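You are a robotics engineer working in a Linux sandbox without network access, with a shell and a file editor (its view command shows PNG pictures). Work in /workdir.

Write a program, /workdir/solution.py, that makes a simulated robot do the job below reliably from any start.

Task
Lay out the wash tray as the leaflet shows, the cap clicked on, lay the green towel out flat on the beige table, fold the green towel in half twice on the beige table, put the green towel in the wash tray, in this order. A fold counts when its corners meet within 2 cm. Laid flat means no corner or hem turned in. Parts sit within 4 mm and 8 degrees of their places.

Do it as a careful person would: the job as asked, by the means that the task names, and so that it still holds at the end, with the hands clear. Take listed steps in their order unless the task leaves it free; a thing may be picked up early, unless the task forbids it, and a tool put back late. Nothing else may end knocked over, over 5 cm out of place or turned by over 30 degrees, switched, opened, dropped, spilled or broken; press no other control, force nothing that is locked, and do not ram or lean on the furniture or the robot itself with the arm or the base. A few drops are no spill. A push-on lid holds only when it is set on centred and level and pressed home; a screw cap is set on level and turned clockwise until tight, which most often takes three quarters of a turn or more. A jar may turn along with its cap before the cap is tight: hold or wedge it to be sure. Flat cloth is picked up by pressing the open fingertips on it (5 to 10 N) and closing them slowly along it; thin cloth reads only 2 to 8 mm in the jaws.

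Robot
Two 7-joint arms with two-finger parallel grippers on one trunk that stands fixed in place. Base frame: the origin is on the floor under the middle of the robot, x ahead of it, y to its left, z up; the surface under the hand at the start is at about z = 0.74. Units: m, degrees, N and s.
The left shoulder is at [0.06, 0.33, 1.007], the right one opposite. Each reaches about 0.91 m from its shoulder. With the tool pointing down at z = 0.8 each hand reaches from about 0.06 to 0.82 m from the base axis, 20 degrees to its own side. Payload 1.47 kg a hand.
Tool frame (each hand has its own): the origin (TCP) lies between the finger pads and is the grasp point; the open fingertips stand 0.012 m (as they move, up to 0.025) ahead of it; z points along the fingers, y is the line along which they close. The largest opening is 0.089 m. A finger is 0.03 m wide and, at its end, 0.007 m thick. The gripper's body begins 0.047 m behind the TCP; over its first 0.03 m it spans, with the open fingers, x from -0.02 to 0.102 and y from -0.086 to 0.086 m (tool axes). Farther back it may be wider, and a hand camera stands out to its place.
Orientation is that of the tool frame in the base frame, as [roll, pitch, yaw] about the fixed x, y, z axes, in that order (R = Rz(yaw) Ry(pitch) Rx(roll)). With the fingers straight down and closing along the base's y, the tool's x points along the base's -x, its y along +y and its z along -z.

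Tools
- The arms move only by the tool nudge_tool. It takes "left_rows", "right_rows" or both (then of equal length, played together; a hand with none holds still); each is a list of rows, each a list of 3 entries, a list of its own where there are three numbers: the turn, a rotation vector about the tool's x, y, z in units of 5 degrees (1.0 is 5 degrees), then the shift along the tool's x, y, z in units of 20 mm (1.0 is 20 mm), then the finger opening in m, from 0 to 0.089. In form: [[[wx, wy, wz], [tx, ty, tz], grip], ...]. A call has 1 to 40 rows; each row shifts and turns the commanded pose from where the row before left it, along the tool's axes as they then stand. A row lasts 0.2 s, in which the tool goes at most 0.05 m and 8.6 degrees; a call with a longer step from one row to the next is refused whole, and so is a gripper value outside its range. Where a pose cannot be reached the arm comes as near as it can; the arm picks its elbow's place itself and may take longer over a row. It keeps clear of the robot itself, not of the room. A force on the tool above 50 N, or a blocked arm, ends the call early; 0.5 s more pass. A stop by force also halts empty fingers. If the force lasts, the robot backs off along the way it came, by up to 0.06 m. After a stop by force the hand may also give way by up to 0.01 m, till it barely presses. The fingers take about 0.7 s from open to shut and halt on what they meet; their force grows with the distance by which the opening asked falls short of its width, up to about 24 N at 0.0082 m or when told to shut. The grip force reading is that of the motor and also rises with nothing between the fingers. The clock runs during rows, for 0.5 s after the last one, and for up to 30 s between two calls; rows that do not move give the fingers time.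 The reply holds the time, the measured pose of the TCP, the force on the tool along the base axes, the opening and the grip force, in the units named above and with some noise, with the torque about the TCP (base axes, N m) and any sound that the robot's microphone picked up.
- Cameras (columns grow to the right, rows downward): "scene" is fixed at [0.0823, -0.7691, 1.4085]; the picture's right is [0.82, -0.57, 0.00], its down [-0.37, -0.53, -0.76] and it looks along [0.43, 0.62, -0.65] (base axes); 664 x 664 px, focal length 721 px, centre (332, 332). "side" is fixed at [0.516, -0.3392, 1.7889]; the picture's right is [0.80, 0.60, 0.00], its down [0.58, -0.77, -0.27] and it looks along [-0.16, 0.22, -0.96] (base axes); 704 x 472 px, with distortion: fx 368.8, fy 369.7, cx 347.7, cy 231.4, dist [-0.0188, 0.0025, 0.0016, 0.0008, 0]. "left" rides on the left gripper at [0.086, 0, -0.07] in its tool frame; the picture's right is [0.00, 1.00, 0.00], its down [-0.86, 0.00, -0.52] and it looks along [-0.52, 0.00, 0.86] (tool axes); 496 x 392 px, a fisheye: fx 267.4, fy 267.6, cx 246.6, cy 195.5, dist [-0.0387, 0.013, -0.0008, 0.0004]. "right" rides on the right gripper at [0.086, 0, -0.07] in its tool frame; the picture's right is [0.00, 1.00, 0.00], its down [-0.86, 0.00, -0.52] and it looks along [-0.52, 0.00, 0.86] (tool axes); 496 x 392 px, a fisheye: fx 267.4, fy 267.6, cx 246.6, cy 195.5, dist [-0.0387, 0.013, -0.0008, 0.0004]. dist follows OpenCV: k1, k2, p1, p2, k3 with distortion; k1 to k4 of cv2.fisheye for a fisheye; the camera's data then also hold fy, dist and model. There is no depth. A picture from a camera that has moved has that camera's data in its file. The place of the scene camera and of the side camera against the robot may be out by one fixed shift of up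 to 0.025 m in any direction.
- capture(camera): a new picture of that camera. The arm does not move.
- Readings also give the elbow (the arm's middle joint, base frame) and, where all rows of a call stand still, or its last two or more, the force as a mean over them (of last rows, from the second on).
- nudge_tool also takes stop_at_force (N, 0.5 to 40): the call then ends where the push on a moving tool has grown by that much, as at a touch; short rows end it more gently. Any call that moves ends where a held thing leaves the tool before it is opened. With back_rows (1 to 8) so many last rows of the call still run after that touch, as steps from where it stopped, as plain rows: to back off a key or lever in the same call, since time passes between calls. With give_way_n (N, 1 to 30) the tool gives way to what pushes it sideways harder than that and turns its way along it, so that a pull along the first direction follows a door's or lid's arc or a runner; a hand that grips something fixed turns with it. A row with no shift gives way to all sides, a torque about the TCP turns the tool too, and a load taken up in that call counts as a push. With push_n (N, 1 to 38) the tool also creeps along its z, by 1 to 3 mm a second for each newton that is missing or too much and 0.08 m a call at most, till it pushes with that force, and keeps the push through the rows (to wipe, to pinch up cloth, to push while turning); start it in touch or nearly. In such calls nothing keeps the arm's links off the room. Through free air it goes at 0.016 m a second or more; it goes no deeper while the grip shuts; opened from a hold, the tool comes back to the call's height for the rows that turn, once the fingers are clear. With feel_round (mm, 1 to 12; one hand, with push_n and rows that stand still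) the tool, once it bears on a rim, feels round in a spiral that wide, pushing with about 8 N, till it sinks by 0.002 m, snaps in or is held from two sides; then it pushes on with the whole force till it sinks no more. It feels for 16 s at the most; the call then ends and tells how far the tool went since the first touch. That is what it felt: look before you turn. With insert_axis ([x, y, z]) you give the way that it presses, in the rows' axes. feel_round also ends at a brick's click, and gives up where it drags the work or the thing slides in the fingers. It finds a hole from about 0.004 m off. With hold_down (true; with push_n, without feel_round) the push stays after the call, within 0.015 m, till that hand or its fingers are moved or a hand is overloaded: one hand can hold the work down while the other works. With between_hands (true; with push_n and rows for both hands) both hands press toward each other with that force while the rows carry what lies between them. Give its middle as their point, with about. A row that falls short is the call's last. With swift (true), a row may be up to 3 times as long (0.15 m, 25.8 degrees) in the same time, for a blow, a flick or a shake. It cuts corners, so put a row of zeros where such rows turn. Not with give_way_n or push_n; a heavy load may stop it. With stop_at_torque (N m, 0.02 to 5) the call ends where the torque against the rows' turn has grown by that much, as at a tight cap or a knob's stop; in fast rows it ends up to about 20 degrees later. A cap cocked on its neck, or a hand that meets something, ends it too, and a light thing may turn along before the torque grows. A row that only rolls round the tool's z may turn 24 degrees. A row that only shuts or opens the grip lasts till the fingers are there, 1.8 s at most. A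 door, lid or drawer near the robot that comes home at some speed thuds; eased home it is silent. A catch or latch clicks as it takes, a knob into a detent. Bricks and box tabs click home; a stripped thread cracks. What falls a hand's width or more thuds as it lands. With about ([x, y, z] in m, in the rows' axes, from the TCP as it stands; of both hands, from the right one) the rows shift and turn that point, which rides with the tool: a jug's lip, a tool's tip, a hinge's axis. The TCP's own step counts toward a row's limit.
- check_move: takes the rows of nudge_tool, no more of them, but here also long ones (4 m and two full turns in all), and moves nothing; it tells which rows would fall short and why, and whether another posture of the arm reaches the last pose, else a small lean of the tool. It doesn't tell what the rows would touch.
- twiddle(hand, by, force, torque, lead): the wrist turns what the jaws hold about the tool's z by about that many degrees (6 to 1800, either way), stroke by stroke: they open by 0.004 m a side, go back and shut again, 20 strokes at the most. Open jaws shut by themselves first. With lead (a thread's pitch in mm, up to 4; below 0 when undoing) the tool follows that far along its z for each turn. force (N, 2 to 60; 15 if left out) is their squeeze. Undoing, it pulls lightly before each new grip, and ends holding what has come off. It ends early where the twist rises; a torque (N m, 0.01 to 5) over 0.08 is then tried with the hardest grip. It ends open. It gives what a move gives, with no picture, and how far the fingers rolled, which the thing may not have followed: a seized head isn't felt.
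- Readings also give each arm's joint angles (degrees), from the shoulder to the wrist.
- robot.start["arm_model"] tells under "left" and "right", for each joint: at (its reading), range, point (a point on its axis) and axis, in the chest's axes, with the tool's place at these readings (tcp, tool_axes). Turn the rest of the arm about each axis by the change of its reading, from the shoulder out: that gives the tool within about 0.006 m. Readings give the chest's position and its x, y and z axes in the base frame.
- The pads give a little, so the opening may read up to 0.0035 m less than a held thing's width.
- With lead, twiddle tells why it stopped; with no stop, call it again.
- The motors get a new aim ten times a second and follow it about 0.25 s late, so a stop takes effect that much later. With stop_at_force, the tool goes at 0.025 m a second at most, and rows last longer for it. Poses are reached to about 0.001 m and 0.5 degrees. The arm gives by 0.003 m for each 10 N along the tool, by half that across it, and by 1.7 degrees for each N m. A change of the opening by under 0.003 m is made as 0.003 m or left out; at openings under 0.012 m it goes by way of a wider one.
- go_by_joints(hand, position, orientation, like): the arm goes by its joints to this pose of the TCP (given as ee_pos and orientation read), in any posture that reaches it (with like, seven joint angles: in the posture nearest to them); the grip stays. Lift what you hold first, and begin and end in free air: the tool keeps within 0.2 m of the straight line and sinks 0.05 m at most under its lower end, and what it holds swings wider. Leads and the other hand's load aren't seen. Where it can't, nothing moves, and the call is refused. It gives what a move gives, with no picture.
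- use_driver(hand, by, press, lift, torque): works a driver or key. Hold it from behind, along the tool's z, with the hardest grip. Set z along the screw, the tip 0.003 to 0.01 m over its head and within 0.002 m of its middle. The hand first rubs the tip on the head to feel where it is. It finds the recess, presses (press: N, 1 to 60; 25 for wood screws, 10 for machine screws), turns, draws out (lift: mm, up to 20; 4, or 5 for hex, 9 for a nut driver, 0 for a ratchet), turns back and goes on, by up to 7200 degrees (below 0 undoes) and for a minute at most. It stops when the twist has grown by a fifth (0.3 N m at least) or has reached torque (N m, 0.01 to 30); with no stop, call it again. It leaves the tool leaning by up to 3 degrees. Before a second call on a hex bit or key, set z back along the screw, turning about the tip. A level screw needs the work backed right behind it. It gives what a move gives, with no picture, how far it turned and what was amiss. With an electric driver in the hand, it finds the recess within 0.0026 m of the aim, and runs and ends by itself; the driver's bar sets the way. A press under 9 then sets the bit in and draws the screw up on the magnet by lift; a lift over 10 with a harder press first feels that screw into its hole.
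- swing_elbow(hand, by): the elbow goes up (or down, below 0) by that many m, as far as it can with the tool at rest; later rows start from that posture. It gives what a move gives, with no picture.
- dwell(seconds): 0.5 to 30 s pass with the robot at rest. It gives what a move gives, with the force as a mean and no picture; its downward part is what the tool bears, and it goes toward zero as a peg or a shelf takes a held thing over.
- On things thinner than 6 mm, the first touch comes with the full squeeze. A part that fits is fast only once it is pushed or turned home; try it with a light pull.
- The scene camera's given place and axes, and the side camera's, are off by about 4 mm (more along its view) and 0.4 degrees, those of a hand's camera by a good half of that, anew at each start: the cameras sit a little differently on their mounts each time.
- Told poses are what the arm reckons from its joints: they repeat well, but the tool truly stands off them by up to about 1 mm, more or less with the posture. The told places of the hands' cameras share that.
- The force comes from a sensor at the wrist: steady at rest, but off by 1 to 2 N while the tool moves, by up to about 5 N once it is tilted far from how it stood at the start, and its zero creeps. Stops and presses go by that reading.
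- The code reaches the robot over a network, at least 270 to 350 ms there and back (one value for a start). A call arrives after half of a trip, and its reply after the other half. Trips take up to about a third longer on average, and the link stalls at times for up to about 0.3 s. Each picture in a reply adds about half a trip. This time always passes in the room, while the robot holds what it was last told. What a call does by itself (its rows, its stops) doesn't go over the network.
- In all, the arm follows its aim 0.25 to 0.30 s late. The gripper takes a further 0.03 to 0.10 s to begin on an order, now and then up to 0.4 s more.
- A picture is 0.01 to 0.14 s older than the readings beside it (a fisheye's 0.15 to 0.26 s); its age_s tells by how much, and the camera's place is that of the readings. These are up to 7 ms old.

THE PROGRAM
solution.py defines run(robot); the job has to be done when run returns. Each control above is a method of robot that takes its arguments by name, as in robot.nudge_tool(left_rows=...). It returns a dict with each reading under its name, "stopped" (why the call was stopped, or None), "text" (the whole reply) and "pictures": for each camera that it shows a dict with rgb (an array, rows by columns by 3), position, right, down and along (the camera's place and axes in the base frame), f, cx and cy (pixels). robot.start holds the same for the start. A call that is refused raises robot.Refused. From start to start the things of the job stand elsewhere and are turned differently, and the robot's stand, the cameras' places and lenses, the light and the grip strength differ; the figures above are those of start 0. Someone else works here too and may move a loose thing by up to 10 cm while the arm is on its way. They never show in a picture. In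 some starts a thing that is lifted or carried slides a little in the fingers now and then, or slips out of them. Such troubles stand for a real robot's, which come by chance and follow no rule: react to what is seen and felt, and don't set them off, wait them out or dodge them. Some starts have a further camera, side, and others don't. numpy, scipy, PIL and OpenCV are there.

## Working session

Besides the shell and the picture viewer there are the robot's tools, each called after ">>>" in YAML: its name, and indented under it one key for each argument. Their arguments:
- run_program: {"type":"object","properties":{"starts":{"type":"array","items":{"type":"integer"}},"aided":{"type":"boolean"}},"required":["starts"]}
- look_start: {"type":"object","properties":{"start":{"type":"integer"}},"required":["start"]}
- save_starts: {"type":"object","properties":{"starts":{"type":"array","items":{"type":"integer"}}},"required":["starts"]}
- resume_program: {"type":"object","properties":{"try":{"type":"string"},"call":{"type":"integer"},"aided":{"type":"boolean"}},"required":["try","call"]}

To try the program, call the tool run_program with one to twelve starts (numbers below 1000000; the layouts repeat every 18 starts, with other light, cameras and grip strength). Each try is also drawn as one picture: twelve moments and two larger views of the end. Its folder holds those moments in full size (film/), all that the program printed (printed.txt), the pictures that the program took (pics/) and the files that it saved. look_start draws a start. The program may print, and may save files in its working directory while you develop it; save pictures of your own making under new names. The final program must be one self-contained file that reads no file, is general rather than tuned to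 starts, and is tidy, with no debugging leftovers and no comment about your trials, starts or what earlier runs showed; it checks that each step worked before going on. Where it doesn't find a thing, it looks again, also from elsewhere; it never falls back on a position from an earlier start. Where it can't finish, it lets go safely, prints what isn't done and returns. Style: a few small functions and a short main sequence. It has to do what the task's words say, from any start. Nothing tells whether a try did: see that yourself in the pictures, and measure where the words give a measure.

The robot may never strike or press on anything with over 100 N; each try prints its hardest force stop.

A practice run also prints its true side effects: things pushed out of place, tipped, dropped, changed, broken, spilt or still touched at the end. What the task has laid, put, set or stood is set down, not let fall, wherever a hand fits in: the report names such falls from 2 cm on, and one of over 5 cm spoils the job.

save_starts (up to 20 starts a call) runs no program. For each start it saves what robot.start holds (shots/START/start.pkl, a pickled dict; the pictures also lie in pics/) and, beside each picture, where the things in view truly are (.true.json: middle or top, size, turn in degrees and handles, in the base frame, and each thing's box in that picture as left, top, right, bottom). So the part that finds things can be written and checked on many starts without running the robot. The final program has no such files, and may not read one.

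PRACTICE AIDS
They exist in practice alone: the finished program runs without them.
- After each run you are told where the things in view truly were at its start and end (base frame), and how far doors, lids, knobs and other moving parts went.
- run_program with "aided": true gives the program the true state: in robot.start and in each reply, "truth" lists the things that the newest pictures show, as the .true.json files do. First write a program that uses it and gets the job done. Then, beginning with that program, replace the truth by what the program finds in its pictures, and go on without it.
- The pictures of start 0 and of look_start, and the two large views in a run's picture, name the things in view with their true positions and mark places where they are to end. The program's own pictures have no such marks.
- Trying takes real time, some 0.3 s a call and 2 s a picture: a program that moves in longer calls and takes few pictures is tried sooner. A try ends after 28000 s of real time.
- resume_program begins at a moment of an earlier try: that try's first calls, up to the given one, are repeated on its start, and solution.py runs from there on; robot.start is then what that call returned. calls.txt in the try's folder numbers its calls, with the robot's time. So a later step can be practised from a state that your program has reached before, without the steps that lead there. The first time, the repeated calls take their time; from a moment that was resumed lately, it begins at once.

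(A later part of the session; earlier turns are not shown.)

```bash
cd /workdir; cat ef.py; cat src/towel.py
```

```text
VARIANTS = {}
_run = run
def run(robot):
    import traceback
    key = min(KEYS, key=lambda k: np.linalg.norm(np.array(KEYS[k]) - robot.start['pictures']['scene']['position']))
    TUNE.update(dict(attempts=3, cycles=3)); TUNE.update(VARIANTS.get(key, {})); print(key, TUNE)
    _m = Bench.measure_tray
    def m(b): _m(b); print('tray', b.tray, b.mount['right'] * 1000)
    Bench.measure_tray = m
    _o = Towel.overlook
    def o(t):
        out = _o(t)
        if time.time() - _T0 > TUNE.get("limit", 3000): raise Failed('dev time limit')
        return out
    Towel.overlook = o
    def rough(o):
        places = np.array([max(o.tips, key=lambda tip: tip.place @ heading(way)).place for way in (135, 45, -135, -45)]).reshape(2, 2, 2)
        return dict(zip(SIDE, places))
    _b = Towel.in_bay
    def bay(t):
        ok = _b(t); print('IN BAY', ok); b = t.bench
        if TUNE.pop('recover', False): return False
        for k in range(TUNE['cycles']):
            if time.time() - _T0 > 2550: break
            c = rough(Outline(b.look('right'), t.origin, 0.02))
            crease = c['right'].mean(0); out = unit(crease - c['left'].mean(0))
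            grip = t.choose('right', along('right', crease, out, 4), lambda yaw, _: [])
            print('stow back')
            if not grip or not t.pinch('right', grip[2]): break
            p = b.place('right')[:2]; x = t.near + 0.07 - t.origin[0]
            way = [at(p, 0.075), at(p - 0.015 * out, 0.145), at(p - 0.03 * out, 0.21)] + [b.in_tray(x, y, h) for y, h in ((0.6, 0.21), (0.595, 0.18), (0.555, 0.135), (0.495, 0.075), (0.448, 0.039))]
            b.follow([{'right': (w, down(grip[1]), None)} for w in way], speed=0.11)
            t.release(['right'])
            t.stow(rough(_o(t))); print('IN BAY', _b(t))
        snap(b); return True
    Towel.in_bay = bay
    try: _run(Spy(robot))
    except Exception: print(traceback.format_exc())
    print('END real %d' % (time.time() - _T0))
# ---------------------------------------------------------------- handling the towel

PLY = 0.0065
WIDEST = 0.372
# for so many layers: how wide a pinch is begun, and the least thickness of a sound one
PINCHES = {1: (0.046, 0.0036), 2: (0.052, 0.0059), 4: (0.086, 0.0135)}
# a fold's path: the share of the way, and the height as a share of half the way
ARC = ((0.03, 0.3), (0.17, 0.68), (0.35, 0.9), (0.5, 0.97), (0.65, 0.8), (0.8, 0.5), (0.92, 0.22), (1, 0))
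# letting one or two layers go, so that the rear finger rolls their pleat out forward: the shift, the rise and the opening
WIPES = {1: ((0.028, 0.002, 0.06), (0.042, 0.008, 0.06), (0.062, 0.016, 0.06)), 2: ((0.016, 0, 0.04), (0.026, 0.008, 0.04), (0.04, 0.018, 0.036))}


def across(tip, first, keep=np.zeros(2)):
    """Ways to pinch across a tip: a cost, the yaw and ever wider pinches. The finger toward keep stays put."""
    sizes = ((0.02, 0.04), (0.029, 0.052), (0.038, 0.068), (0.052, 0.068), (0.065, 0.068))[first:]
    for deeper, skew, flip in itertools.product(range(4), (0, 35, -35), (0, 180)):
        yaw = tip.out + skew + flip
        shift = 0.012 * heading(yaw + 90) * np.sign(heading(yaw + 90) @ keep)
        yield 36 * deeper + abs(skew), yaw, [(tip.inside(depth), down(yaw), gap, shift) for depth, gap in sizes[deeper:deeper + 3]]


def along(hand, edge, out, layers, inward=np.zeros(2)):
    """Ways to pinch along a hem: the outer finger, held lower, sweeps all layers against the inner one."""
    margin, gaps = 0.005 * (layers > 1), np.minimum(PINCHES[layers][0] + np.array([0, 0.014]), OPEN)
    yaws = sorted(bearing(out) + np.array([90, -90]), key=lambda yaw: -heading(yaw) @ [-1, SIDE[hand]])
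    for inset, yaw in itertools.product((0, 0.005, 0.02, 0.03), yaws):
        axes = down(yaw, -3 * layers, bearing(out))
        spot = edge + inset * inward + margin * out - 0.025 * axes[:2, 2]
        yield 1500 * inset, yaw, [(spot - out * gap / 2, axes, gap, out * (0.003 - gap / 2)) for gap in gaps]


def abreast(middle, line, width, height, yaws):
    """Waypoint with the hands a width apart on a line, the left one leaning clear of its neighbours; the yaws count from that line."""
    outward = turn([0, -1, 0], np.clip(140 * (middle[0] - 0.56), 0, 22))
    return {hand: (at(middle + SIDE[hand] * width / 2 * heading(line), height), outward @ down(yaw + line, 13 * (hand == "left"), line), None)
            for hand, yaw in yaws.items()}


def poses_of(hand, waypoints):
    return [point[hand][:2] for point in waypoints]


class Towel:
    """Spreads the towel on the free strip of table to the left of the tray."""

    def __init__(self, bench, things):
        self.bench, self.origin, self.pinched, self.last, self.tails, self.tree = bench, bench.tray[:2], {}, [], [], None
        self.near, self.middle = max(self.origin[0] - 0.135, 0.29), self.origin[1] + 0.375
        x, y = (bench.clutter[:, :2] - self.origin).T
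        border = np.mgrid[-0.19:0.21:0.006, 0.616:0.617, 0:0.061:0.006].reshape(3, -1).T + at(self.origin, 0)
        self.things = np.vstack([bench.clutter[(x > 0.21) | (y > 0.606)], border, things])

    def see(self, hand="right", y=0.0, height=0.34):
        bench = self.bench
        bench.travel(hand, at([self.near + 0.07, self.middle + y], height), down(180, 17, 0), OPEN)
        view = bench.look(hand)
        tray, agreement = fit(TRAY, bench.tray, [view])
        if hand == "right" and agreement > 0.4 and np.linalg.norm(tray[:2] - bench.tray[:2]) > 0.005:
            note("tray moved", tray - bench.tray, agreement)
            bench.tray = tray
        rim = [bench.in_tray(*point, DECK) for step in np.arange(-0.15, 0.151, 0.004)
               for point in ((step, -0.142), (step, 0.144), (-0.15, step), (0.062, step))]
        self.tree = cKDTree(np.vstack([self.things, rim]))
        return Outline(view, self.origin)

    def overlook(self):
        """The towel's outline, seen from over the strip or else from further to the right or left."""
        self.bench.park("left")
        for y in (0.0, -0.2, -0.35, 0.1):
            outline = self.see(y=y)
            report(self, "see", outline)
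            if outline.tips and outline.centre[1] > self.middle + y - 0.2:
                return outline
        raise Failed("the towel was not found")

    def clear_way(self, hand, poses, gap):
        """The room that a hand has along some poses, or -1 if the arm cannot follow them."""
        roll = None
        for place, axes in poses:
            joints = self.bench.model[hand].solve(place, axes, margin=5.0)
            if joints is None or roll is not None and abs(joints[6] - roll) > 130:
                return -1.0
            roll = joints[6]
        return room(self.tree, poses, gap)

    def choose(self, hand, ways, path):
        """The cheapest of some ways to pinch after which the hand can follow path(yaw, spot), or None."""
        best = None
        for cost, yaw, pinches in ways:
            if best and best[0] <= cost:
                break
            spot, axes, gap, shift = pinches[0]
            free = self.clear_way(hand, [(at(spot, 0.03), axes)] + path(yaw, spot + shift), gap)
            cost += 8000 * max(0.012 - free, 0)
            if free > 0 and (best is None or cost < best[0]):
                best = cost, yaw, pinches
        return best

    def holds(self, hands):
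        return all(self.bench.gap(hand) > 0.0015 and self.bench.grip[hand] < 0.001 for hand in hands)

    def pinch(self, hand, pinches, thickness=0.0):
        """Presses the open fingertips on the cloth and closes them along it, till they hold it; True if at least that thick."""
        bench = self.bench
        for spot, axes, gap, shift in pinches:
            if not bench.travel(hand, at(spot, 0.06), axes, gap):
                break
            bench.move(hand, at(spot, 0.015), stop_at_force=5)
            if bench.place(hand)[2] > TABLE + 0.043 and 0.1 < bench.from_tray(spot)[1] < 0.19:
                note("pinch on the rim")
                continue
            bench.move(hand, bench.place(hand) + np.r_[0.85 * shift, 0], grip=0.009, least=int(gap / 0.007), push_n=7)
            bench.follow([{hand: (bench.place(hand) + np.r_[0.15 * shift, 0.002], None, 0.004)}, {hand: (None, None, 0.0)}])
            if self.holds([hand]) and bench.now[hand + "_grasp_force"] < 12:
                note("pinch weak", bench.gap(hand), bench.now[hand + "_grasp_force"])
                for grip in (bench.gap(hand) + 0.006, 0.0):
                    bench.move(hand, grip=grip)
            self.pinched[hand] = gap, np.r_[shift, 0] @ axes[:, 1]
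            note("pinch", hand, gap, bench.gap(hand), bench.now[hand + "_grasp_force"], bench.place(hand)[2] - TABLE)
            if self.holds([hand]):
                return bench.gap(hand) > thickness
        return False

    def release(self, hands):
        """Opens the hands the way they closed, which draws the pleats out again, and lifts them."""
        bench = self.bench
        ends = {hand: bench.place(hand) - self.pinched[hand][1] * bench.axes(hand)[:, 1] * [1, 1, 0] for hand in hands}
        self.last = [end[:2] for end in ends.values()]
        bench.follow([{hand: (end, None, self.pinched[hand][0]) for hand, end in ends.items()}], least=6)
        bench.follow([{hand: (at(end, height), None, None) for hand, end in ends.items()} for height in (0.09, 0.27)], speed=0.22)

    def put_down(self):
        """Lays down whatever a hand still holds and lets go."""
        bench = self.bench
        holding = [hand for hand in SIDE if self.holds([hand])]
        for hand in set(SIDE) - set(holding):
            if bench.grip[hand] < 0.02:
                bench.move(hand, grip=0.04)
        if len(holding) == 1:
            hand = holding[0]
            bench.park(OTHER[hand])
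            height = bench.place(hand)[2] - TABLE
            goal = [self.near + 0.12, self.middle + SIDE[hand] * 0.13] if height > 0.06 else bench.place(hand)
            bench.follow([{hand: (at(goal, level), None, None)} for level in (height, min(height, 0.05))])
        elif holding:
            bench.follow([{hand: (at(bench.place(hand), 0.05), None, None) for hand in holding}])
        if holding:
            self.release(holding)

    def lift_path(self, ends, way, yaws):
        """Waypoints that lift both hands from their ends and square them up over where the lay begins."""
        middle, between = (ends["left"] + ends["right"])[:2] / 2, (ends["left"] - ends["right"])[:2]
        top, line, width = np.array([self.near + 0.135 - 0.11 * way, self.middle]), bearing(between), np.linalg.norm(between)
        return [abreast(middle + share * (top - middle), line + share * wrap(90 - line), width, height, yaws)
                for share, height in ((0, 0.13), (0.33, 0.23), (0.67, 0.29), (1, 0.32))]

    def lay_path(self, way, width, yaws, swing=0.0):
        """Waypoints that brush the hanging towel onto the table and draw it out, away from the robot if way is 1."""
        y, hang = self.middle + np.clip(0.5 * (width - 0.356), 0, 0.007), 0.66 if width > 0.385 else 1.0
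        return [abreast(np.array([self.near + 0.135 + way * (0.095 - left), y]), 90, min(width, WIDEST + wider), 0.032 + hang * rise, yaws)
                for left, rise, wider in ((0.26 + swing, 0.273, 0.07), (0.22 + 0.8 * swing, 0.243, 0.07), (0.14 + 0.35 * swing, 0.178, 0.04),
                                          (0.08, 0.093, 0.01), (0.025, 0.023, 0), (0, 0, 0))]

    def stretch(self):
        """Draws the hands apart till the cloth between them is taut; gives their distance."""
        bench = self.bench
        for _ in range(3):
            middle = (bench.place("left") + bench.place("right")) / 2
            bench.follow([{hand: (middle + [0, SIDE[hand] * 0.23, 0], None, None) for hand in SIDE}], speed=0.025, stop_at_force=2.5)
            bench.now = bench.robot.dwell(seconds=0.5)
            width = np.linalg.norm(bench.place("left") - bench.place("right"))
            if (bench.force("right") - bench.force("left"))[1] > 2 or width > 0.45:
                break
        note("span", width)
        return width

    def lay(self, way, yaws):
        """Lifts the towel by both hands, pulls it taut and draws it out on the table."""
        bench = self.bench
        if bench.follow(self.lift_path({hand: bench.place(hand) for hand in SIDE}, way, yaws), speed=0.16) and self.holds(SIDE):
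            width = self.stretch() - 0.005
            for slack, swing in itertools.product(np.arange(0, 0.17, 0.01), (0.06, 0.04, 0.02, 0)):
                path = self.lay_path(way, width - slack, yaws, swing)
                if all(self.clear_way(hand, poses_of(hand, path), 0.04) > 0.002 for hand in SIDE):
                    note("lay", way, width - slack, swing)
                    if self.holds(SIDE) and bench.follow(path[:1], speed=0.1) and bench.follow(path[1:], speed=TUNE.get("lay", 0.18)):
                        self.release(list(SIDE))
                    break

    def edge_ways(self, hand, tip, other, out):
        """Ways to take a tip at the end of an edge: along the hem if it is a square corner, else across it."""
        inward = unit(other.place - tip.place)
        if not (60 < tip.angle < 115 and tip.aim(other) < 25 and tip.blunt < 0.012):
            return across(tip, int(tip.angle > 60), inward)
        hem, side = sorted(tip.sides, key=lambda side: -side @ inward)
        return along(hand, tip.place + hem * (0.02 + 0.035 * max(side @ inward, 0)), out, 1, hem)

    def lay_by(self, outline, pair):
        """Lays the towel out by two tips, keeping its face up; False if the hands cannot do that."""
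        plans = []
        for tips in (dict(zip(SIDE, pair)), dict(zip(SIDE, pair[::-1]))):
            ends = {hand: tip.end for hand, tip in tips.items()}
            line = bearing(ends["left"] - ends["right"])
            way = np.sign((outline.centre - ends["left"]) @ heading(line + 90))
            if abs(wrap(90 - line)) < 100:
                grips = {hand: self.choose(hand, self.edge_ways(hand, tips[hand], tips[OTHER[hand]], way * heading(line - 90)),
                                           lambda yaw, _: poses_of(hand, self.lift_path(ends, way, {hand: yaw - line})[1::2]
                                                                + self.lay_path(way, 0.36, {hand: yaw - line}))) for hand in SIDE}
                if all(grips.values()):
                    plans.append((grips["left"][0] + grips["right"][0] + abs(wrap(90 - line)), way, line, grips))
        note("lay_by", [tip.end - self.origin for tip in pair], [plan[:3] for plan in plans])
        if not plans:
            return False
        _, way, line, grips = min(plans, key=lambda plan: plan[0])
        if all(self.pinch(hand, grips[hand][2]) for hand in ("right", "left")):
            self.lay(way, {hand: grips[hand][1] - line for hand in SIDE})
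        return True

    def trail_path(self, hand, tip, yaw):
        """Poses that lift a pinched tip till the towel hangs free, and trail it out toward the hand's own side."""
        side, x = SIDE[hand], self.near + 0.04
        spin = wrap(side * 90 - tip.out)
        start, end = np.array([x, self.middle - side * 0.155]), np.array([x, self.middle + side * 0.185])
        return [(at(place, height), down(yaw + share * spin, lean, -side * 90)) for place, height, share, lean in (
            (tip.end, 0.15, 0, 0), (0.7 * tip.end + 0.3 * start, 0.27, 0.33, 0), (0.4 * tip.end + 0.6 * start, 0.36, 0.67, 20),
            (start, 0.44, 1, 38), (start, 0.52, 1, 48), ((start + end) / 2, 0.35, 1, 24), (end, 0.2, 1, 0))]

    def trail(self, outline):
        """Trails the towel out by its likeliest corner; gives the hand that holds it and that hand's yaw, or None."""
        def whole_path(yaw, _):
            laid = {hand: yaw + wrap(SIDE[hand] * 90 - tip.out) - 90}
            return self.trail_path(hand, tip, yaw) + poses_of(hand, self.lay_path(1, WIDEST, laid) + self.lay_path(-1, WIDEST, laid))

        for tip in sorted(outline.tips, key=lambda tip: tip.angle + 80 * self.was_held(tip) - 80 * self.was_tail(tip)):
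            for hand in ("right", "left") if self.was_tail(tip) else SIDE:
                grip = self.choose(hand, across(tip, int(tip.angle > 80)), whole_path)
                if grip:
                    note("open_out", hand, tip.end - self.origin, tip.angle, grip[:2])
                    self.bench.park(OTHER[hand])
                    path = [{hand: (*pose, None)} for pose in self.trail_path(hand, tip, grip[1])]
                    held = self.pinch(hand, grip[2]) and self.bench.follow(path, speed=0.16) and self.holds([hand])
                    return held and (hand, grip[1] + wrap(SIDE[hand] * 90 - tip.out))
        raise Failed("the towel is out of reach")

    def open_out(self, hand, yaw):
        """Takes the tail of the trailed towel too, if it has come to its full length, and lays it out between the two hands."""
        other = OTHER[hand]
        outline = self.see(other, SIDE[other] * 0.15, 0.25)
        tell(self, "TRAIL")
        if outline.tips:
            tail = min(outline.tips, key=lambda tip: SIDE[hand] * tip.end[1])
            self.tails.append(tail.end)
            note("tail", tail.end - self.origin, tail.angle, tail.out, outline.stripe_slant(), np.linalg.norm(tail.end - self.bench.place(hand)[:2]))
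            if np.linalg.norm(tail.end - self.bench.place(hand)[:2]) > 0.335 - 0.018 * len(self.tails):
                spin, way = np.clip(wrap(SIDE[other] * 90 - tail.out), -45, 45), outline.stripe_slant()
                take = self.choose(other, across(tail, int(tail.angle > 60)),
                                   lambda yaw, _: poses_of(other, self.lay_path(way, WIDEST, {other: yaw + spin - 90})))
                if take and self.pinch(other, take[2]):
                    self.tails = []
                    self.lay(way, {hand: yaw - 90, other: take[1] + spin - 90})

    def was_held(self, tip):
        return any(np.linalg.norm(tip.end - old) < 0.07 for old in self.last)

    def was_tail(self, tip):
        return any(np.linalg.norm(tip.end - tail) < 0.04 for tail in self.tails[-1:])

    def flat_corners(self, outline):
        """The corners if the towel lies flat and well inside the strip."""
        corners = outline.corners(0)
        if corners:
            x, y = self.bench.from_tray(np.vstack(list(corners.values())))
            return corners if x.min() > -0.18 and 0.17 < y.min() and y.max() < 0.595 else None

    def spread(self, outline, force=False):
        """Works the towel till it lies flat, at least once if forced; gives its corners."""
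        best, stalls = (0.6 * SHORT * LONG, 1) if force else (0.0, 0)
        for _ in range(24):
            if not force and self.flat_corners(outline):
                return self.flat_corners(outline)
            force, stalls, best = False, (stalls + 1) * (outline.area < best + 0.003), max(best, outline.area)
            pairs = sorted(outline.long_edges(), key=lambda pair: pair[0] + 2 * (stalls > 0) * all(map(self.was_held, pair[1:])))
            pairs = (pairs if stalls < 4 else []) + (outline.diagonals() if stalls < 2 else [])
            if not any(self.lay_by(outline, pair[1:]) for pair in pairs):
                best, held = 0.0, self.trail(outline)
                if held:
                    self.open_out(*held)
            self.put_down()
            outline = self.overlook()
        raise Failed("the towel is not laid out flat")

    def fold_path(self, edge, target, start, layers, yaw):
        """Poses that carry a pinch near an edge up over the crease and down to its mirror image near the target."""
        out = unit(edge - target)
        depth = (edge - start) @ out
        aside = np.clip(edge - start - depth * out, -0.02, 0.02) * (layers == 1)
        end = start + target - edge + out * (2 * depth + 0.0045 + 0.38 * np.linalg.norm(aside)) + 0.3 * aside
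        return [(at(start + share * (end - start), 0.025 + PLY * (2 * layers + 1) * share + rise * np.linalg.norm(end - start) / 2), down(yaw))
                for share, rise in TUNE.get("arc", ARC)]

    def fold(self, jobs, layers):
        """Takes each hand's point of a hem over to its point of the opposite hem."""
        bench, out = self.bench, unit(sum(edge - target for edge, target in jobs.values()))
        middle = np.mean([edge for edge, _ in jobs.values()], 0)
        grips = {hand: self.choose(hand, along(hand, edge, out, layers, unit(middle - edge)),
                                   lambda yaw, spot: self.fold_path(edge, target, spot, layers, yaw)) for hand, (edge, target) in jobs.items()}
        note("fold", {hand: grip and grip[:2] for hand, grip in grips.items()})
        if not all(grips.values()) or not all(self.pinch(hand, grips[hand][2], PINCHES[layers][1]) for hand in jobs):
            return self.put_down()
        paths = {hand: self.fold_path(*jobs[hand], (bench.place(hand) + 0.025 * bench.axes(hand)[:, 2])[:2], layers, grips[hand][1]) for hand in jobs}
        tell(self, "PINCHED")
        bench.follow([{hand: (*paths[hand][k], None) for hand in jobs} for k in range(len(ARC))], speed=0.1)
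        tell(self, "ARC")
        for shift, rise, gap in TUNE.get("wipe%d" % layers, WIPES[layers]):
            bench.follow([{hand: (path[-1][0] + np.r_[-shift * out, rise], None, gap) for hand, path in paths.items()}], speed=0.06, least=2)
            tell(self, "WIPE")
        bench.follow([{hand: (bench.place(hand) + 0.16 * UP, None, None) for hand in jobs}])

    def fold_lengthwise(self, corners):
        """Folds the far hem onto the near one, a little to the left: the second fold pushes this layer out at the right."""
        left = unit(np.sum(corners["left"] - corners["right"], 0))
        self.fold({hand: (corners[hand][1] + inset * left, corners[hand][0] + (inset + skew) * left)
                   for hand, inset, skew in (("right", 0.023, 0.011), ("left", -0.022, 0.005))}, 1)

    def fold_crosswise(self, corners):
        self.bench.park("right")
        share = TUNE.get("share", 0.55)
        self.fold({"left": tuple([share, 1 - share] @ corners[hand] for hand in ("right", "left"))}, 2)

    def stow(self, corners):
        """Lifts the folded towel by its crease and lays it into the tray's bay, its corners first."""
        bench, crease = self.bench, corners["right"].mean(0)
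        out = unit(crease - corners["left"].mean(0))
        spin = wrap(bench.tray[3] - 90 - bearing(out))

        def path(yaw, _=None):
            up = [(at(crease - back * out, height), down(yaw)) for back, height in ((0.085, 0.07), (0.1, 0.14), (0.05, 0.2))]
            return up + [(bench.in_tray(-0.047, y, height), down(yaw + spin))
                         for y, height in ((0.19, 0.2), (0.14, 0.185), (0.09, 0.14), (0.03, 0.08), (-0.017, 0.045))]

        grip = self.choose("right", along("right", crease, out, 4), path)
        note("stow", grip and grip[:2])
        if grip and self.pinch("right", grip[2], PINCHES[4][1]):
            tell(self, "PINCHED")
            bench.follow([{"right": (*pose, None)} for pose in path(grip[1])], speed=0.11)
        self.put_down()

    def in_bay(self):
        """Whether the towel lies in the tray's bay, folded twice."""
        bench = self.bench
        bench.travel("right", bench.in_tray(-0.09, 0.05, 0.27), down(180, 17, 0), OPEN)
        outline = Outline(bench.look("right"), self.origin, 0.02)
        report(self, "bay", outline)
        if not outline.corners(3):
            return False
        x, y = bench.from_tray(outline.ring)
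        note("in bay", x.min(), x.max(), y.min(), y.max())
        return np.abs(x + 0.044).max() < 0.105 and np.abs(y).max() < 0.143

    def advance(self, step, corners, folds):
        """Repeats a step while the towel stays as it was; gives its corners once it shows one more fold, else None."""
        for _ in range(3):
            step(corners)
            outline = self.overlook()
            if outline.corners(folds + 1):
                return outline.corners(folds + 1)
            corners = outline.corners(folds)
            if not corners:
                return None

    def finish(self):
        """Spreads, folds and stows the towel, beginning anew where a step has gone wrong."""
        for attempt in range(TUNE.get("attempts", 5)):
            corners = self.spread(self.overlook(), force=attempt > 0)
            corners = self.advance(self.fold_lengthwise, corners, 0)
            corners = corners and self.advance(self.fold_crosswise, corners, 1)
            for _ in range(3):
                if corners and self.bench.from_tray(corners["right"])[1].min() > 0.2:
                    self.stow(corners)
                    if self.in_bay():
                        return
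                    corners = self.overlook().corners(2)
        raise Failed("the towel is not folded twice and in the tray")
```

```bash
cd /workdir; cat src/head.py src/motion.py src/cam.py src/main.py src/dev.py
```

```text
"""Lays out the wash tray, then spreads the towel, folds it twice and puts it in the tray."""
import itertools

import cv2
import numpy as np
from scipy import ndimage, optimize
from scipy.spatial import cKDTree
from scipy.spatial.transform import Rotation

TABLE = 0.74
DECK = 0.028
BAY = 0.006
OPEN = 0.089
SIDE = {"left": 1, "right": -1}
OTHER = {"left": "right", "right": "left"}
UP = np.array([0.0, 0.0, 1.0])


class Failed(Exception):
    """A step could not be done."""


# ---------------------------------------------------------------- geometry

def turn(axis, degrees):
    return Rotation.from_rotvec(np.radians(degrees) * np.asarray(axis, float)).as_matrix()


def heading(degrees):
    return np.array([np.cos(np.radians(degrees)), np.sin(np.radians(degrees))])


def bearing(vector):
    return np.degrees(np.arctan2(vector[1], vector[0]))


def wrap(degrees, period=360.0):
    return (degrees + period / 2) % period - period / 2


def unit(vector):
    return vector / max(np.linalg.norm(vector), 1e-9)


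def at(xy, height):
    """The point that lies so high over the table."""
    return np.array([xy[0], xy[1], TABLE + height])


def down(yaw, lean=0.0, toward=None):
    """Tool axes with the camera looking along yaw and the fingers down, or leaning toward a bearing."""
    way = heading(yaw if toward is None else toward)
    return turn([way[1], -way[0], 0], lean) @ turn(UP, yaw) @ np.diag([-1.0, 1.0, -1.0])


def fingertip(gap):
    """How far the fingertips stand ahead of the TCP at this opening."""
    return np.sqrt(0.055 ** 2 - (0.0355 - (OPEN - gap) / 2) ** 2) - 0.030


# ---------------------------------------------------------------- arms

class Kinematics:
    """One arm's geometry, for choosing poses and postures that it can take."""

    def __init__(self, start, hand):
        model, chest = start["arm_model"][hand], np.array(start["chest position"])
        self.side, self.zero, self.limits = SIDE[hand], np.array(model["at"]), np.array(model["range"])
        self.points, self.axes = np.array(model["point"]) + chest, np.array(model["axis"])
        self.tcp, self.tool = np.array(model["tcp"]) + chest, np.array(model["tool_axes"]).T
        self.shoulder = self.points[0]

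    def forward(self, joints):
        turns = Rotation.from_rotvec(self.axes * np.radians(joints - self.zero)[:, None]).as_matrix()
        rot, shift, points, axes = np.eye(3), np.zeros(3), [], []
        for point, axis, step in zip(self.points, self.axes, turns):
            points.append(rot @ point + shift)
            axes.append(rot @ axis)
            rot, shift = rot @ step, shift + rot @ (point - step @ point)
        return rot @ self.tcp + shift, rot @ self.tool, np.array(points), np.array(axes)

    def solve(self, place, axes, margin=10.0):
        """Joint angles with the elbow straight up, or None where a joint would come near its end."""
        swing = -self.side * bearing(place - 0.25 * axes[:, 2] - self.shoulder)
        roll = wrap(swing - 180 + self.side * bearing([axes[1, 1], -axes[0, 1]]))
        joints, free = np.array([swing, 15, 0, 95, 0, 70, roll]), [0, 1, 3, 4, 5, 6]
        for _ in range(30):
            tcp, tool, points, hinges = self.forward(joints)
            error = np.r_[place - tcp, 0.2 * Rotation.from_matrix(axes @ tool.T).as_rotvec()]
            if np.linalg.norm(error) < 5e-4:
                joints[6] = wrap(joints[6])
                fits = np.all(np.abs(joints - self.limits.mean(1)) < np.ptp(self.limits, axis=1) / 2 - margin)
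                return joints if fits and joints[3] > 30 else None
            jacobian = np.c_[np.cross(hinges, tcp - points), 0.2 * hinges][free].T
            step = np.linalg.solve(jacobian.T @ jacobian + 1e-4 * np.eye(6), jacobian.T @ error)
            joints[free] += np.degrees(step) / max(1.0, np.abs(step).max() / 0.5)
        return None


class Arms:
    """Moves the hands through waypoints in the base frame and keeps the newest readings."""

    def __init__(self, robot):
        self.robot, self.now = robot, robot.start
        self.model = {hand: Kinematics(robot.start, hand) for hand in SIDE}
        self.grip, self.snapped = {hand: OPEN for hand in SIDE}, False

    def place(self, hand):
        return np.array(self.now[hand + "_ee_pos"])

    def axes(self, hand):
        return Rotation.from_euler("xyz", self.now[hand + "_orientation"], degrees=True).as_matrix()

    def joints(self, hand):
        return np.array(self.now[hand + "_joint angles"])

    def gap(self, hand):
        return self.now[hand + "_finger_gap"]

    def force(self, hand):
        return np.array(self.now.get(hand + "_mean force", self.now[hand + "_force"]))

    def follow(self, waypoints, speed=0.2, least=1, **options):
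        """Runs waypoints {hand: (place, axes, grip)}, None meaning unchanged; True if nothing stopped them."""
        state = {hand: (self.place(hand), self.axes(hand), self.grip[hand]) for point in waypoints for hand in point}
        rows = {hand: [] for hand in state}
        for point in waypoints:
            goal = {hand: tuple(old if new is None else new for old, new in zip(was, point.get(hand, was)))
                    for hand, was in state.items()}
            spin = {hand: Rotation.from_matrix(state[hand][1].T @ goal[hand][1]).as_rotvec(degrees=True) for hand in state}
            count = int(np.ceil(max(max(np.linalg.norm(goal[hand][0] - state[hand][0]) / (0.2 * speed),
                                        np.linalg.norm(spin[hand]) / 8.4, least) for hand in state)))
            for hand, (place, axes, grip) in state.items():
                for k in range(count):
                    along = axes @ Rotation.from_rotvec(spin[hand] * k / count, degrees=True).as_matrix()
                    shift = along.T @ (goal[hand][0] - place) / count
                    opening = np.clip(grip + (goal[hand][2] - grip) * (k + 1) / count, 0, OPEN)
                    rows[hand].append([(spin[hand] / count / 5).tolist(), (shift / 0.02).tolist(), float(opening)])
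            state = goal
        for first in range(0, max(map(len, rows.values())), 40):
            chunk = {hand: rows[hand][first:first + 40] for hand in rows}
            self.now = self.robot.nudge_tool(**{hand + "_rows": chunk[hand] for hand in chunk}, **options)
            self.grip.update({hand: chunk[hand][-1][2] for hand in chunk})
            self.snapped |= "snap" in self.now["text"]
            if self.now["stopped"] or "out of reach" in self.now["text"]:
                return False
        return True

    def move(self, hand, place=None, axes=None, grip=None, **options):
        return self.follow([{hand: (place, axes, grip)}], **options)

    def reaches(self, hand, poses):
        return all(self.model[hand].solve(*pose) is not None for pose in poses)

    def route(self, hand, start, places, axes):
        """Poses through the places while the tool turns from start to axes the way its wrist allows."""
        model = self.model[hand]
        first, last = model.solve(*start, margin=0.0), model.solve(places[-1], axes, margin=0.0)
        corners = np.array([start[0], *places])
        run = np.r_[0, np.cumsum(np.linalg.norm(np.diff(corners, axis=0), axis=1) + 1e-6)]
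        whole = Rotation.from_matrix(axes @ start[1].T).as_rotvec(degrees=True)
        if first is not None and last is not None:
            roll = SIDE[hand] * (last[6] - last[0] - first[6] + first[0])
            if abs(roll - whole[2]) > 180:
                whole *= 1 - 360 / np.linalg.norm(whole)
        shares = np.unique(np.r_[np.linspace(0, 1, 13), run / run[-1]].round(3))[1:]
        return [(np.array([np.interp(share * run[-1], run, c) for c in corners.T]),
                 Rotation.from_rotvec(whole * share, degrees=True).as_matrix() @ start[1]) for share in shares]

    def swing(self, hand, place, axes):
        """Goes to a pose in free air by the joints, ending with the elbow up."""
        joints = self.model[hand].solve(place, axes, margin=3.0)
        if joints is None:
            return False
        try:
            self.now = self.robot.go_by_joints(hand=hand, position=place.tolist(), like=joints.tolist(),
                                               orientation=Rotation.from_matrix(axes).as_euler("xyz", degrees=True).tolist())
        except self.robot.Refused:
            return False
        return not self.now["stopped"]


# ---------------------------------------------------------------- pictures

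# log(red/green), log(blue/green) and log brightness, each against the beige table
COLOURS = {
    "table": [(0, 0, 0), (0, 0.02, -0.5)],
    "white": [(-0.055, 0.13, 0.35), (-0.06, 0.14, -0.15)],
    "grey": [(-0.09, 0.18, -0.7)],
    "dark": [(0, 0.1, -1.5)],
    "wood": [(0.2, -0.11, -0.3), (0.27, -0.2, -0.9)],
    "green": [(-0.64, -0.15, -0.6), (-0.3, -0.05, -0.45), (-0.6, -0.1, -1.4)],
    "pink": [(0.38, 0.28, 0.1)],
    "magenta": [(0.58, 0.43, -0.55)],
    "orange": [(0.5, -0.55, -0.25), (0.62, -0.7, -0.7)],
    "yellow": [(0.13, -0.65, -0.2), (0.15, -1.2, -0.8)],
    "blue": [(-0.7, 0.65, -0.7)],
}
NAMES = list(COLOURS)
FINGER_ROWS = 335


def tint(rgb):
    logs = np.log(cv2.GaussianBlur(rgb.astype(np.float32), (0, 0), 1.0) + 4)
    return np.stack([logs[..., 0] - logs[..., 1], logs[..., 2] - logs[..., 1], logs.mean(-1)], -1)


def sample(image, pixels):
    """Reads an image between its pixels; 0 beyond its edge."""
    return ndimage.map_coordinates(image, [pixels[..., 1], pixels[..., 0]], order=1)


class View:
    """A picture of a hand's fisheye camera: its geometry and the colour name of each pixel."""

    def __init__(self, picture, mount=np.zeros(6), beige=None):
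        self.rgb = picture["rgb"]
        self.told = np.array(picture["position"], float), np.array([picture[k] for k in ("right", "down", "along")], float).T
        self.focal = np.array([picture["f"], picture["fy"]])
        self.centre = np.array([picture["cx"], picture["cy"]])
        self.lens = np.r_[picture["dist"][::-1], 1.0]
        self.remount(mount)
        self.tint = tint(self.rgb)
        self.beige = self.table_tint() if beige is None else beige
        self.tint -= self.beige
        shades = [(index, shade) for index, name in enumerate(NAMES) for shade in COLOURS[name]]
        distance = [(((self.tint - np.float32(shade)) * np.float32([1, 1, 0.16])) ** 2).sum(-1) for _, shade in shades]
        self.labels = np.array([index for index, _ in shades])[np.argmin(distance, 0)]
        self.labels[FINGER_ROWS:] = NAMES.index("dark")
        blocked = cv2.morphologyEx(self.mask("dark"), cv2.MORPH_OPEN, np.ones((9, 9)))
        self.clear = 1 - cv2.dilate(blocked, np.ones((7, 7)))

    def remount(self, mount):
        """Corrects the told pose by a shift (m) and a turn (rad) along the camera's axes."""
        place, axes = self.told
        self.place, self.axes = place + axes @ mount[:3], axes @ Rotation.from_rotvec(mount[3:]).as_matrix()

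    def table_tint(self):
        """The commonest light tint in front of the robot."""
        pixels = self.pixels(np.mgrid[0.3:0.8:0.01, -0.3:0.4:0.01, TABLE:TABLE + 0.001].reshape(3, -1).T).astype(int)
        columns, rows = pixels[np.all((pixels > 5) & (pixels < [490, 300]), 1)].T
        tints = self.tint[rows, columns][self.tint[rows, columns, 2] > 3.8]
        alike = np.linalg.norm(tints[::10, None, :2] - tints[:, :2], axis=2) < 0.03
        return np.median(tints[alike[alike.sum(1).argmax()]], 0)

    def mask(self, *names):
        return np.isin(self.labels, [NAMES.index(name) for name in names]).astype(np.float32)

    def pixels(self, points):
        local = (points - self.place) @ self.axes
        radius = np.hypot(local[..., 0], local[..., 1]) + 1e-12
        angle = np.minimum(np.arctan2(radius, local[..., 2]), 1.5)
        return self.centre + self.focal * local[..., :2] * (angle * np.polyval(self.lens, angle ** 2) / radius)[..., None]

    def rays(self, pixels):
        flat = (np.asarray(pixels, float) - self.centre) / self.focal
        angle = radius = np.linalg.norm(flat, axis=-1) + 1e-12
        for _ in range(5):
            angle = radius / np.polyval(self.lens, angle ** 2)
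        return np.concatenate([flat * (np.sin(angle) / radius)[..., None], np.cos(angle)[..., None]], -1) @ self.axes.T

    def ground(self, pixels, height=0.0):
        """Where the rays of these pixels come down to a height over the table."""
        rays = self.rays(pixels)
        return self.place + rays * ((TABLE + height - self.place[2]) / np.minimum(rays[..., 2], -1e-3))[..., None]


# ---------------------------------------------------------------- rigid things; a pose is [x, y, height of the foot, yaw]

class Shape:
    """A convex thing of one colour: a rounded rectangle, drawn in by some inset at each height."""

    def __init__(self, colours, length, width, radius, profile):
        self.colours, self.length, self.width = colours.split(), length, width
        self.height, self.round = profile[-1][0], radius * 2 >= length
        self.middle = (profile[0][0] + self.height) / 2
        ways = heading(np.arange(7.5, 360, 15)).T
        centres = np.sign(ways) * (np.array([length, width]) / 2 - radius)
        self.points = np.vstack([np.c_[centres + ways * (radius - inset), np.full(len(ways), z)] for z, inset in profile])
        box = np.array(list(itertools.product(*(np.linspace(-0.5, 0.5, count) for count in (7, 5, 7)))))
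        box = box[np.hypot(box[:, 0], box[:, 1]) < (0.57 if self.round else 1)]
        self.solid = (box + UP / 2) * [length, width, self.height]


def posed(points, pose):
    return points @ turn(UP, pose[3]).T + at(pose[:2], pose[2])


def outline(shape, pose, view, count=80):
    """Points of the shape that lie along its outline in a view, with their pixels and outward normals."""
    rays = posed(shape.points, pose) - view.place
    flat = rays[:, :2] / np.maximum(-rays[:, 2:], 1e-3)
    loop = cv2.convexHull(flat.astype(np.float32), returnPoints=False).ravel()
    loop = np.r_[loop, loop[0]]
    run = np.r_[0, np.cumsum(np.linalg.norm(np.diff(flat[loop], axis=0), axis=1))]
    points = np.stack([np.interp(np.linspace(0, run[-1], count, endpoint=False), run, c) for c in shape.points[loop].T], 1)
    pixels = view.pixels(posed(points, pose))
    normals = (np.roll(pixels, 1, 0) - np.roll(pixels, -1, 0))[:, ::-1] * [1, -1]
    normals *= np.sign(np.sum(normals * (pixels - pixels.mean(0)))) / (np.linalg.norm(normals, axis=1, keepdims=True) + 1e-9)
    return points, pixels, normals


def edges(shape, pose, view, reach):
    """Outline points whose colour edge lies within reach (m), that edge's pixels, the normals, and how many were in sight."""
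    points, pixels, normals = outline(shape, pose, view)
    span = max(2.5, reach * view.focal[0] / np.linalg.norm(at(pose[:2], pose[2]) - view.place))
    steps = np.arange(-span - 1, span + 1.01, 0.5)
    lines = pixels[:, None] + steps[:, None] * normals[:, None]
    profile = ndimage.gaussian_filter1d(sample(view.mask(*shape.colours), lines), 2.0, axis=1, mode="nearest")
    fall = profile[:, :-1] - profile[:, 1:]
    crossing = (profile[:, :-1] >= 0.5) & (profile[:, 1:] < 0.5)
    offsets = steps[:-1] + 0.5 * (profile[:, :-1] - 0.5) / np.maximum(fall, 1e-6)
    offset = offsets[np.arange(len(points)), np.where(crossing, np.abs(offsets), 1e9).argmin(1)]
    found = pixels + np.clip(offset, -99, 99)[:, None] * normals
    in_sight = (sample(view.clear, pixels) > 0.99) & ((pose[2] < 0.007) | (pose[2] + points[:, 2] > DECK))
    good = crossing.any(1) & in_sight & (sample(view.clear, found) > 0.99)
    return points[good], found[good], normals[good], in_sight.sum()


def misfit(pose, views, matches):
    return np.concatenate([np.sum((view.pixels(posed(points, pose)) - found) * normals, 1)
                           for view, (points, found, normals, _) in zip(views, matches)])


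def fit(shape, pose, views, free=(0, 1, 3), reaches=(0.015, 0.008, 0.004, 0.002)):
    """Fits the shape's outline to the views; gives the pose and the share of the outline that agrees."""
    pose, free = np.array(pose, float), [i for i in free if i != 3 or not shape.round]
    scale = np.array([0.001, 0.001, 0.001, 1.0])[free]

    def moved(change):
        return pose + np.bincount(free, change * scale, 4)

    for reach in reaches:
        matches = [edges(shape, pose, view, reach) for view in views]
        if sum(len(match[0]) for match in matches) < 15:
            return pose, 0.0
        pose = moved(optimize.least_squares(lambda change: np.r_[misfit(moved(change), views, matches), 0.05 * change],
                                            np.zeros(len(free)), loss="cauchy", f_scale=reach * 350, max_nfev=8).x)
    return pose, np.sum(np.abs(misfit(pose, views, matches)) < 2.2) / max(sum(match[3] for match in matches), 45)


def find(shape, views, wanted=lambda pose: True, height=0.0):
    """The pose that agrees best with all views, starting from the blobs of the shape's colour in each."""
    tried, best = [], (None, 0.0)
    for view in views:
        mask = cv2.morphologyEx(view.mask(*shape.colours), cv2.MORPH_OPEN, np.ones((3, 3))).astype(np.uint8)
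        for contour in cv2.findContours(mask, cv2.RETR_EXTERNAL, cv2.CHAIN_APPROX_NONE)[0]:
            centre, sides, yaw = cv2.minAreaRect(view.ground(contour[:, 0], height + shape.middle)[:, :2].astype(np.float32))
            pose = np.array([*centre, height, yaw + 90 * (sides[1] > sides[0])])
            sized = 0.5 * shape.width < min(sides) and max(sides) < 1.3 * shape.length + 2 * shape.height
            if not sized or not wanted(pose) or sum(np.linalg.norm(pose[:2] - old) < 0.01 for old in tried) > 1:
                continue
            tried.append(pose[:2])
            best = max(best, fit(shape, pose, views), key=lambda result: result[1])
    return best


def calibrate(shape, pose, views):
    """The camera's true seat on its mount, and the shape's pose, from views of it from several sides."""
    scale, state = np.r_[0.001, 0.001, 0, 0.2, [0.001] * 3, [0.002] * 3], np.zeros(10)

    def errors(state, matches):
        for view in views:
            view.remount(state[4:] * scale[4:])
        return np.r_[misfit(pose + state[:4] * scale[:4], views, matches), 0.01 * state[:4], 0.7 * state[4:]]

    for reach in (0.01, 0.005, 0.003):
        matches = [edges(shape, pose + state[:4] * scale[:4], view, reach) for view in views]
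        state = optimize.least_squares(errors, state, args=(matches,), loss="cauchy", f_scale=reach * 250).x
        errors(state, matches)
    return state[4:] * scale[4:], pose + state[:4] * scale[:4]


def run(robot):
    bench = Bench(robot)
    try:
        bench.measure_tray()
        layout = Layout(bench)
        for part in layout.parts:
            layout.put(part)
        Towel(bench, layout.solids()).finish()
    except (Failed, robot.Refused) as reason:
        print(f"The job is not finished: {reason}.")
    bench.retire()
# ---- development only
import pickle, time
np.set_printoptions(precision=4, suppress=True, linewidth=200)
_LOG = open('log.txt', 'w')
def print(*a, **k):
    _LOG.write(' '.join(str(x) for x in a) + '\n'); _LOG.flush()
note = print; _T0 = time.time()
class Spy:
    def __init__(s, robot):
        s._r = robot; s.start = robot.start; s.Refused = robot.Refused; s.n = 0; s.truth = {}; s._see(robot.start)
        pickle.dump({a: b for a, b in robot.start.items() if a != 'text'}, open('start.pkl', 'wb'))
    def _see(s, r):
        for t in r.get('truth') or []:
            key = t['name'] + (' top' if t['name'] == 'wash tray' and 'top' in t else '')
            old = s.truth.get(key); s.truth[key] = t
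            if old and t['name'].split()[-1] in ('dish', 'soap', 'scrubber', 'cap', 'tray') + (('bottle',) if 'lotion' in key else ()) and 'centre' in t and (old['centre'], old.get('yaw'), old.get('tilt')) != (t['centre'], t.get('yaw'), t.get('tilt')):
                print('     TRUE', key, t['centre'], t.get('yaw'), t.get('tilt'))
            if key == 'green towel' and (not old or old['own_corners'] != t['own_corners']):
                print('     TRUE towel', t['own_corners'], t['top_z'], t['lies_open'], {k: v for k, v in t.items() if k not in ('name', 'centre', 'corners', 'own_corners', 'top_z', 'lies_open', 'box')} or '')
    def __getattr__(s, name):
        f = getattr(s._r, name)
        def call(**k):
            t0 = time.time()
            try: r = f(**k)
            except s.Refused as e:
                print('   REFUSED', name, str(e)[:200]); raise
            s.n += 1
            if name == 'capture':
                pickle.dump(({a: b for a, b in r.items() if a != 'text'}), open('cap%03d.pkl' % s.n, 'wb'))
                print('  #%d capture %s real %.0f took %.1f' % (s.n, k['camera'], time.time() - _T0, time.time() - t0))
            elif 't' in r:
                hs = [h for h in SIDE if h + '_rows' in k or k.get('hand') == h]
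                o = {a: b for a, b in k.items() if not a.endswith('_rows') and a not in ('hand', 'position', 'orientation', 'like')}
                extra = [l[:170] for l in r['text'].split('\n') if not l.startswith(('t:', 'left_', 'right_', 'chest', 'left joints allow', 'right joints allow', 'truth')) and 'as much as was asked' not in l]
                print('  #%d %.1f (%.1f) %s %s' % (s.n, r['t'], time.time() - t0, name[:5], o or ''), *['%s %s F%s g%.1f/%.0f q%s' % (h[0], r[h + '_ee_pos'], r.get(h + '_mean force', r[h + '_force']), r[h + '_finger_gap'] * 1000, r[h + '_grasp_force'], [int(x) for x in r[h + '_joint angles']]) for h in hs], 'STOP' if r['stopped'] else '', *extra)
            s._see(r)
            return r
        return call
```

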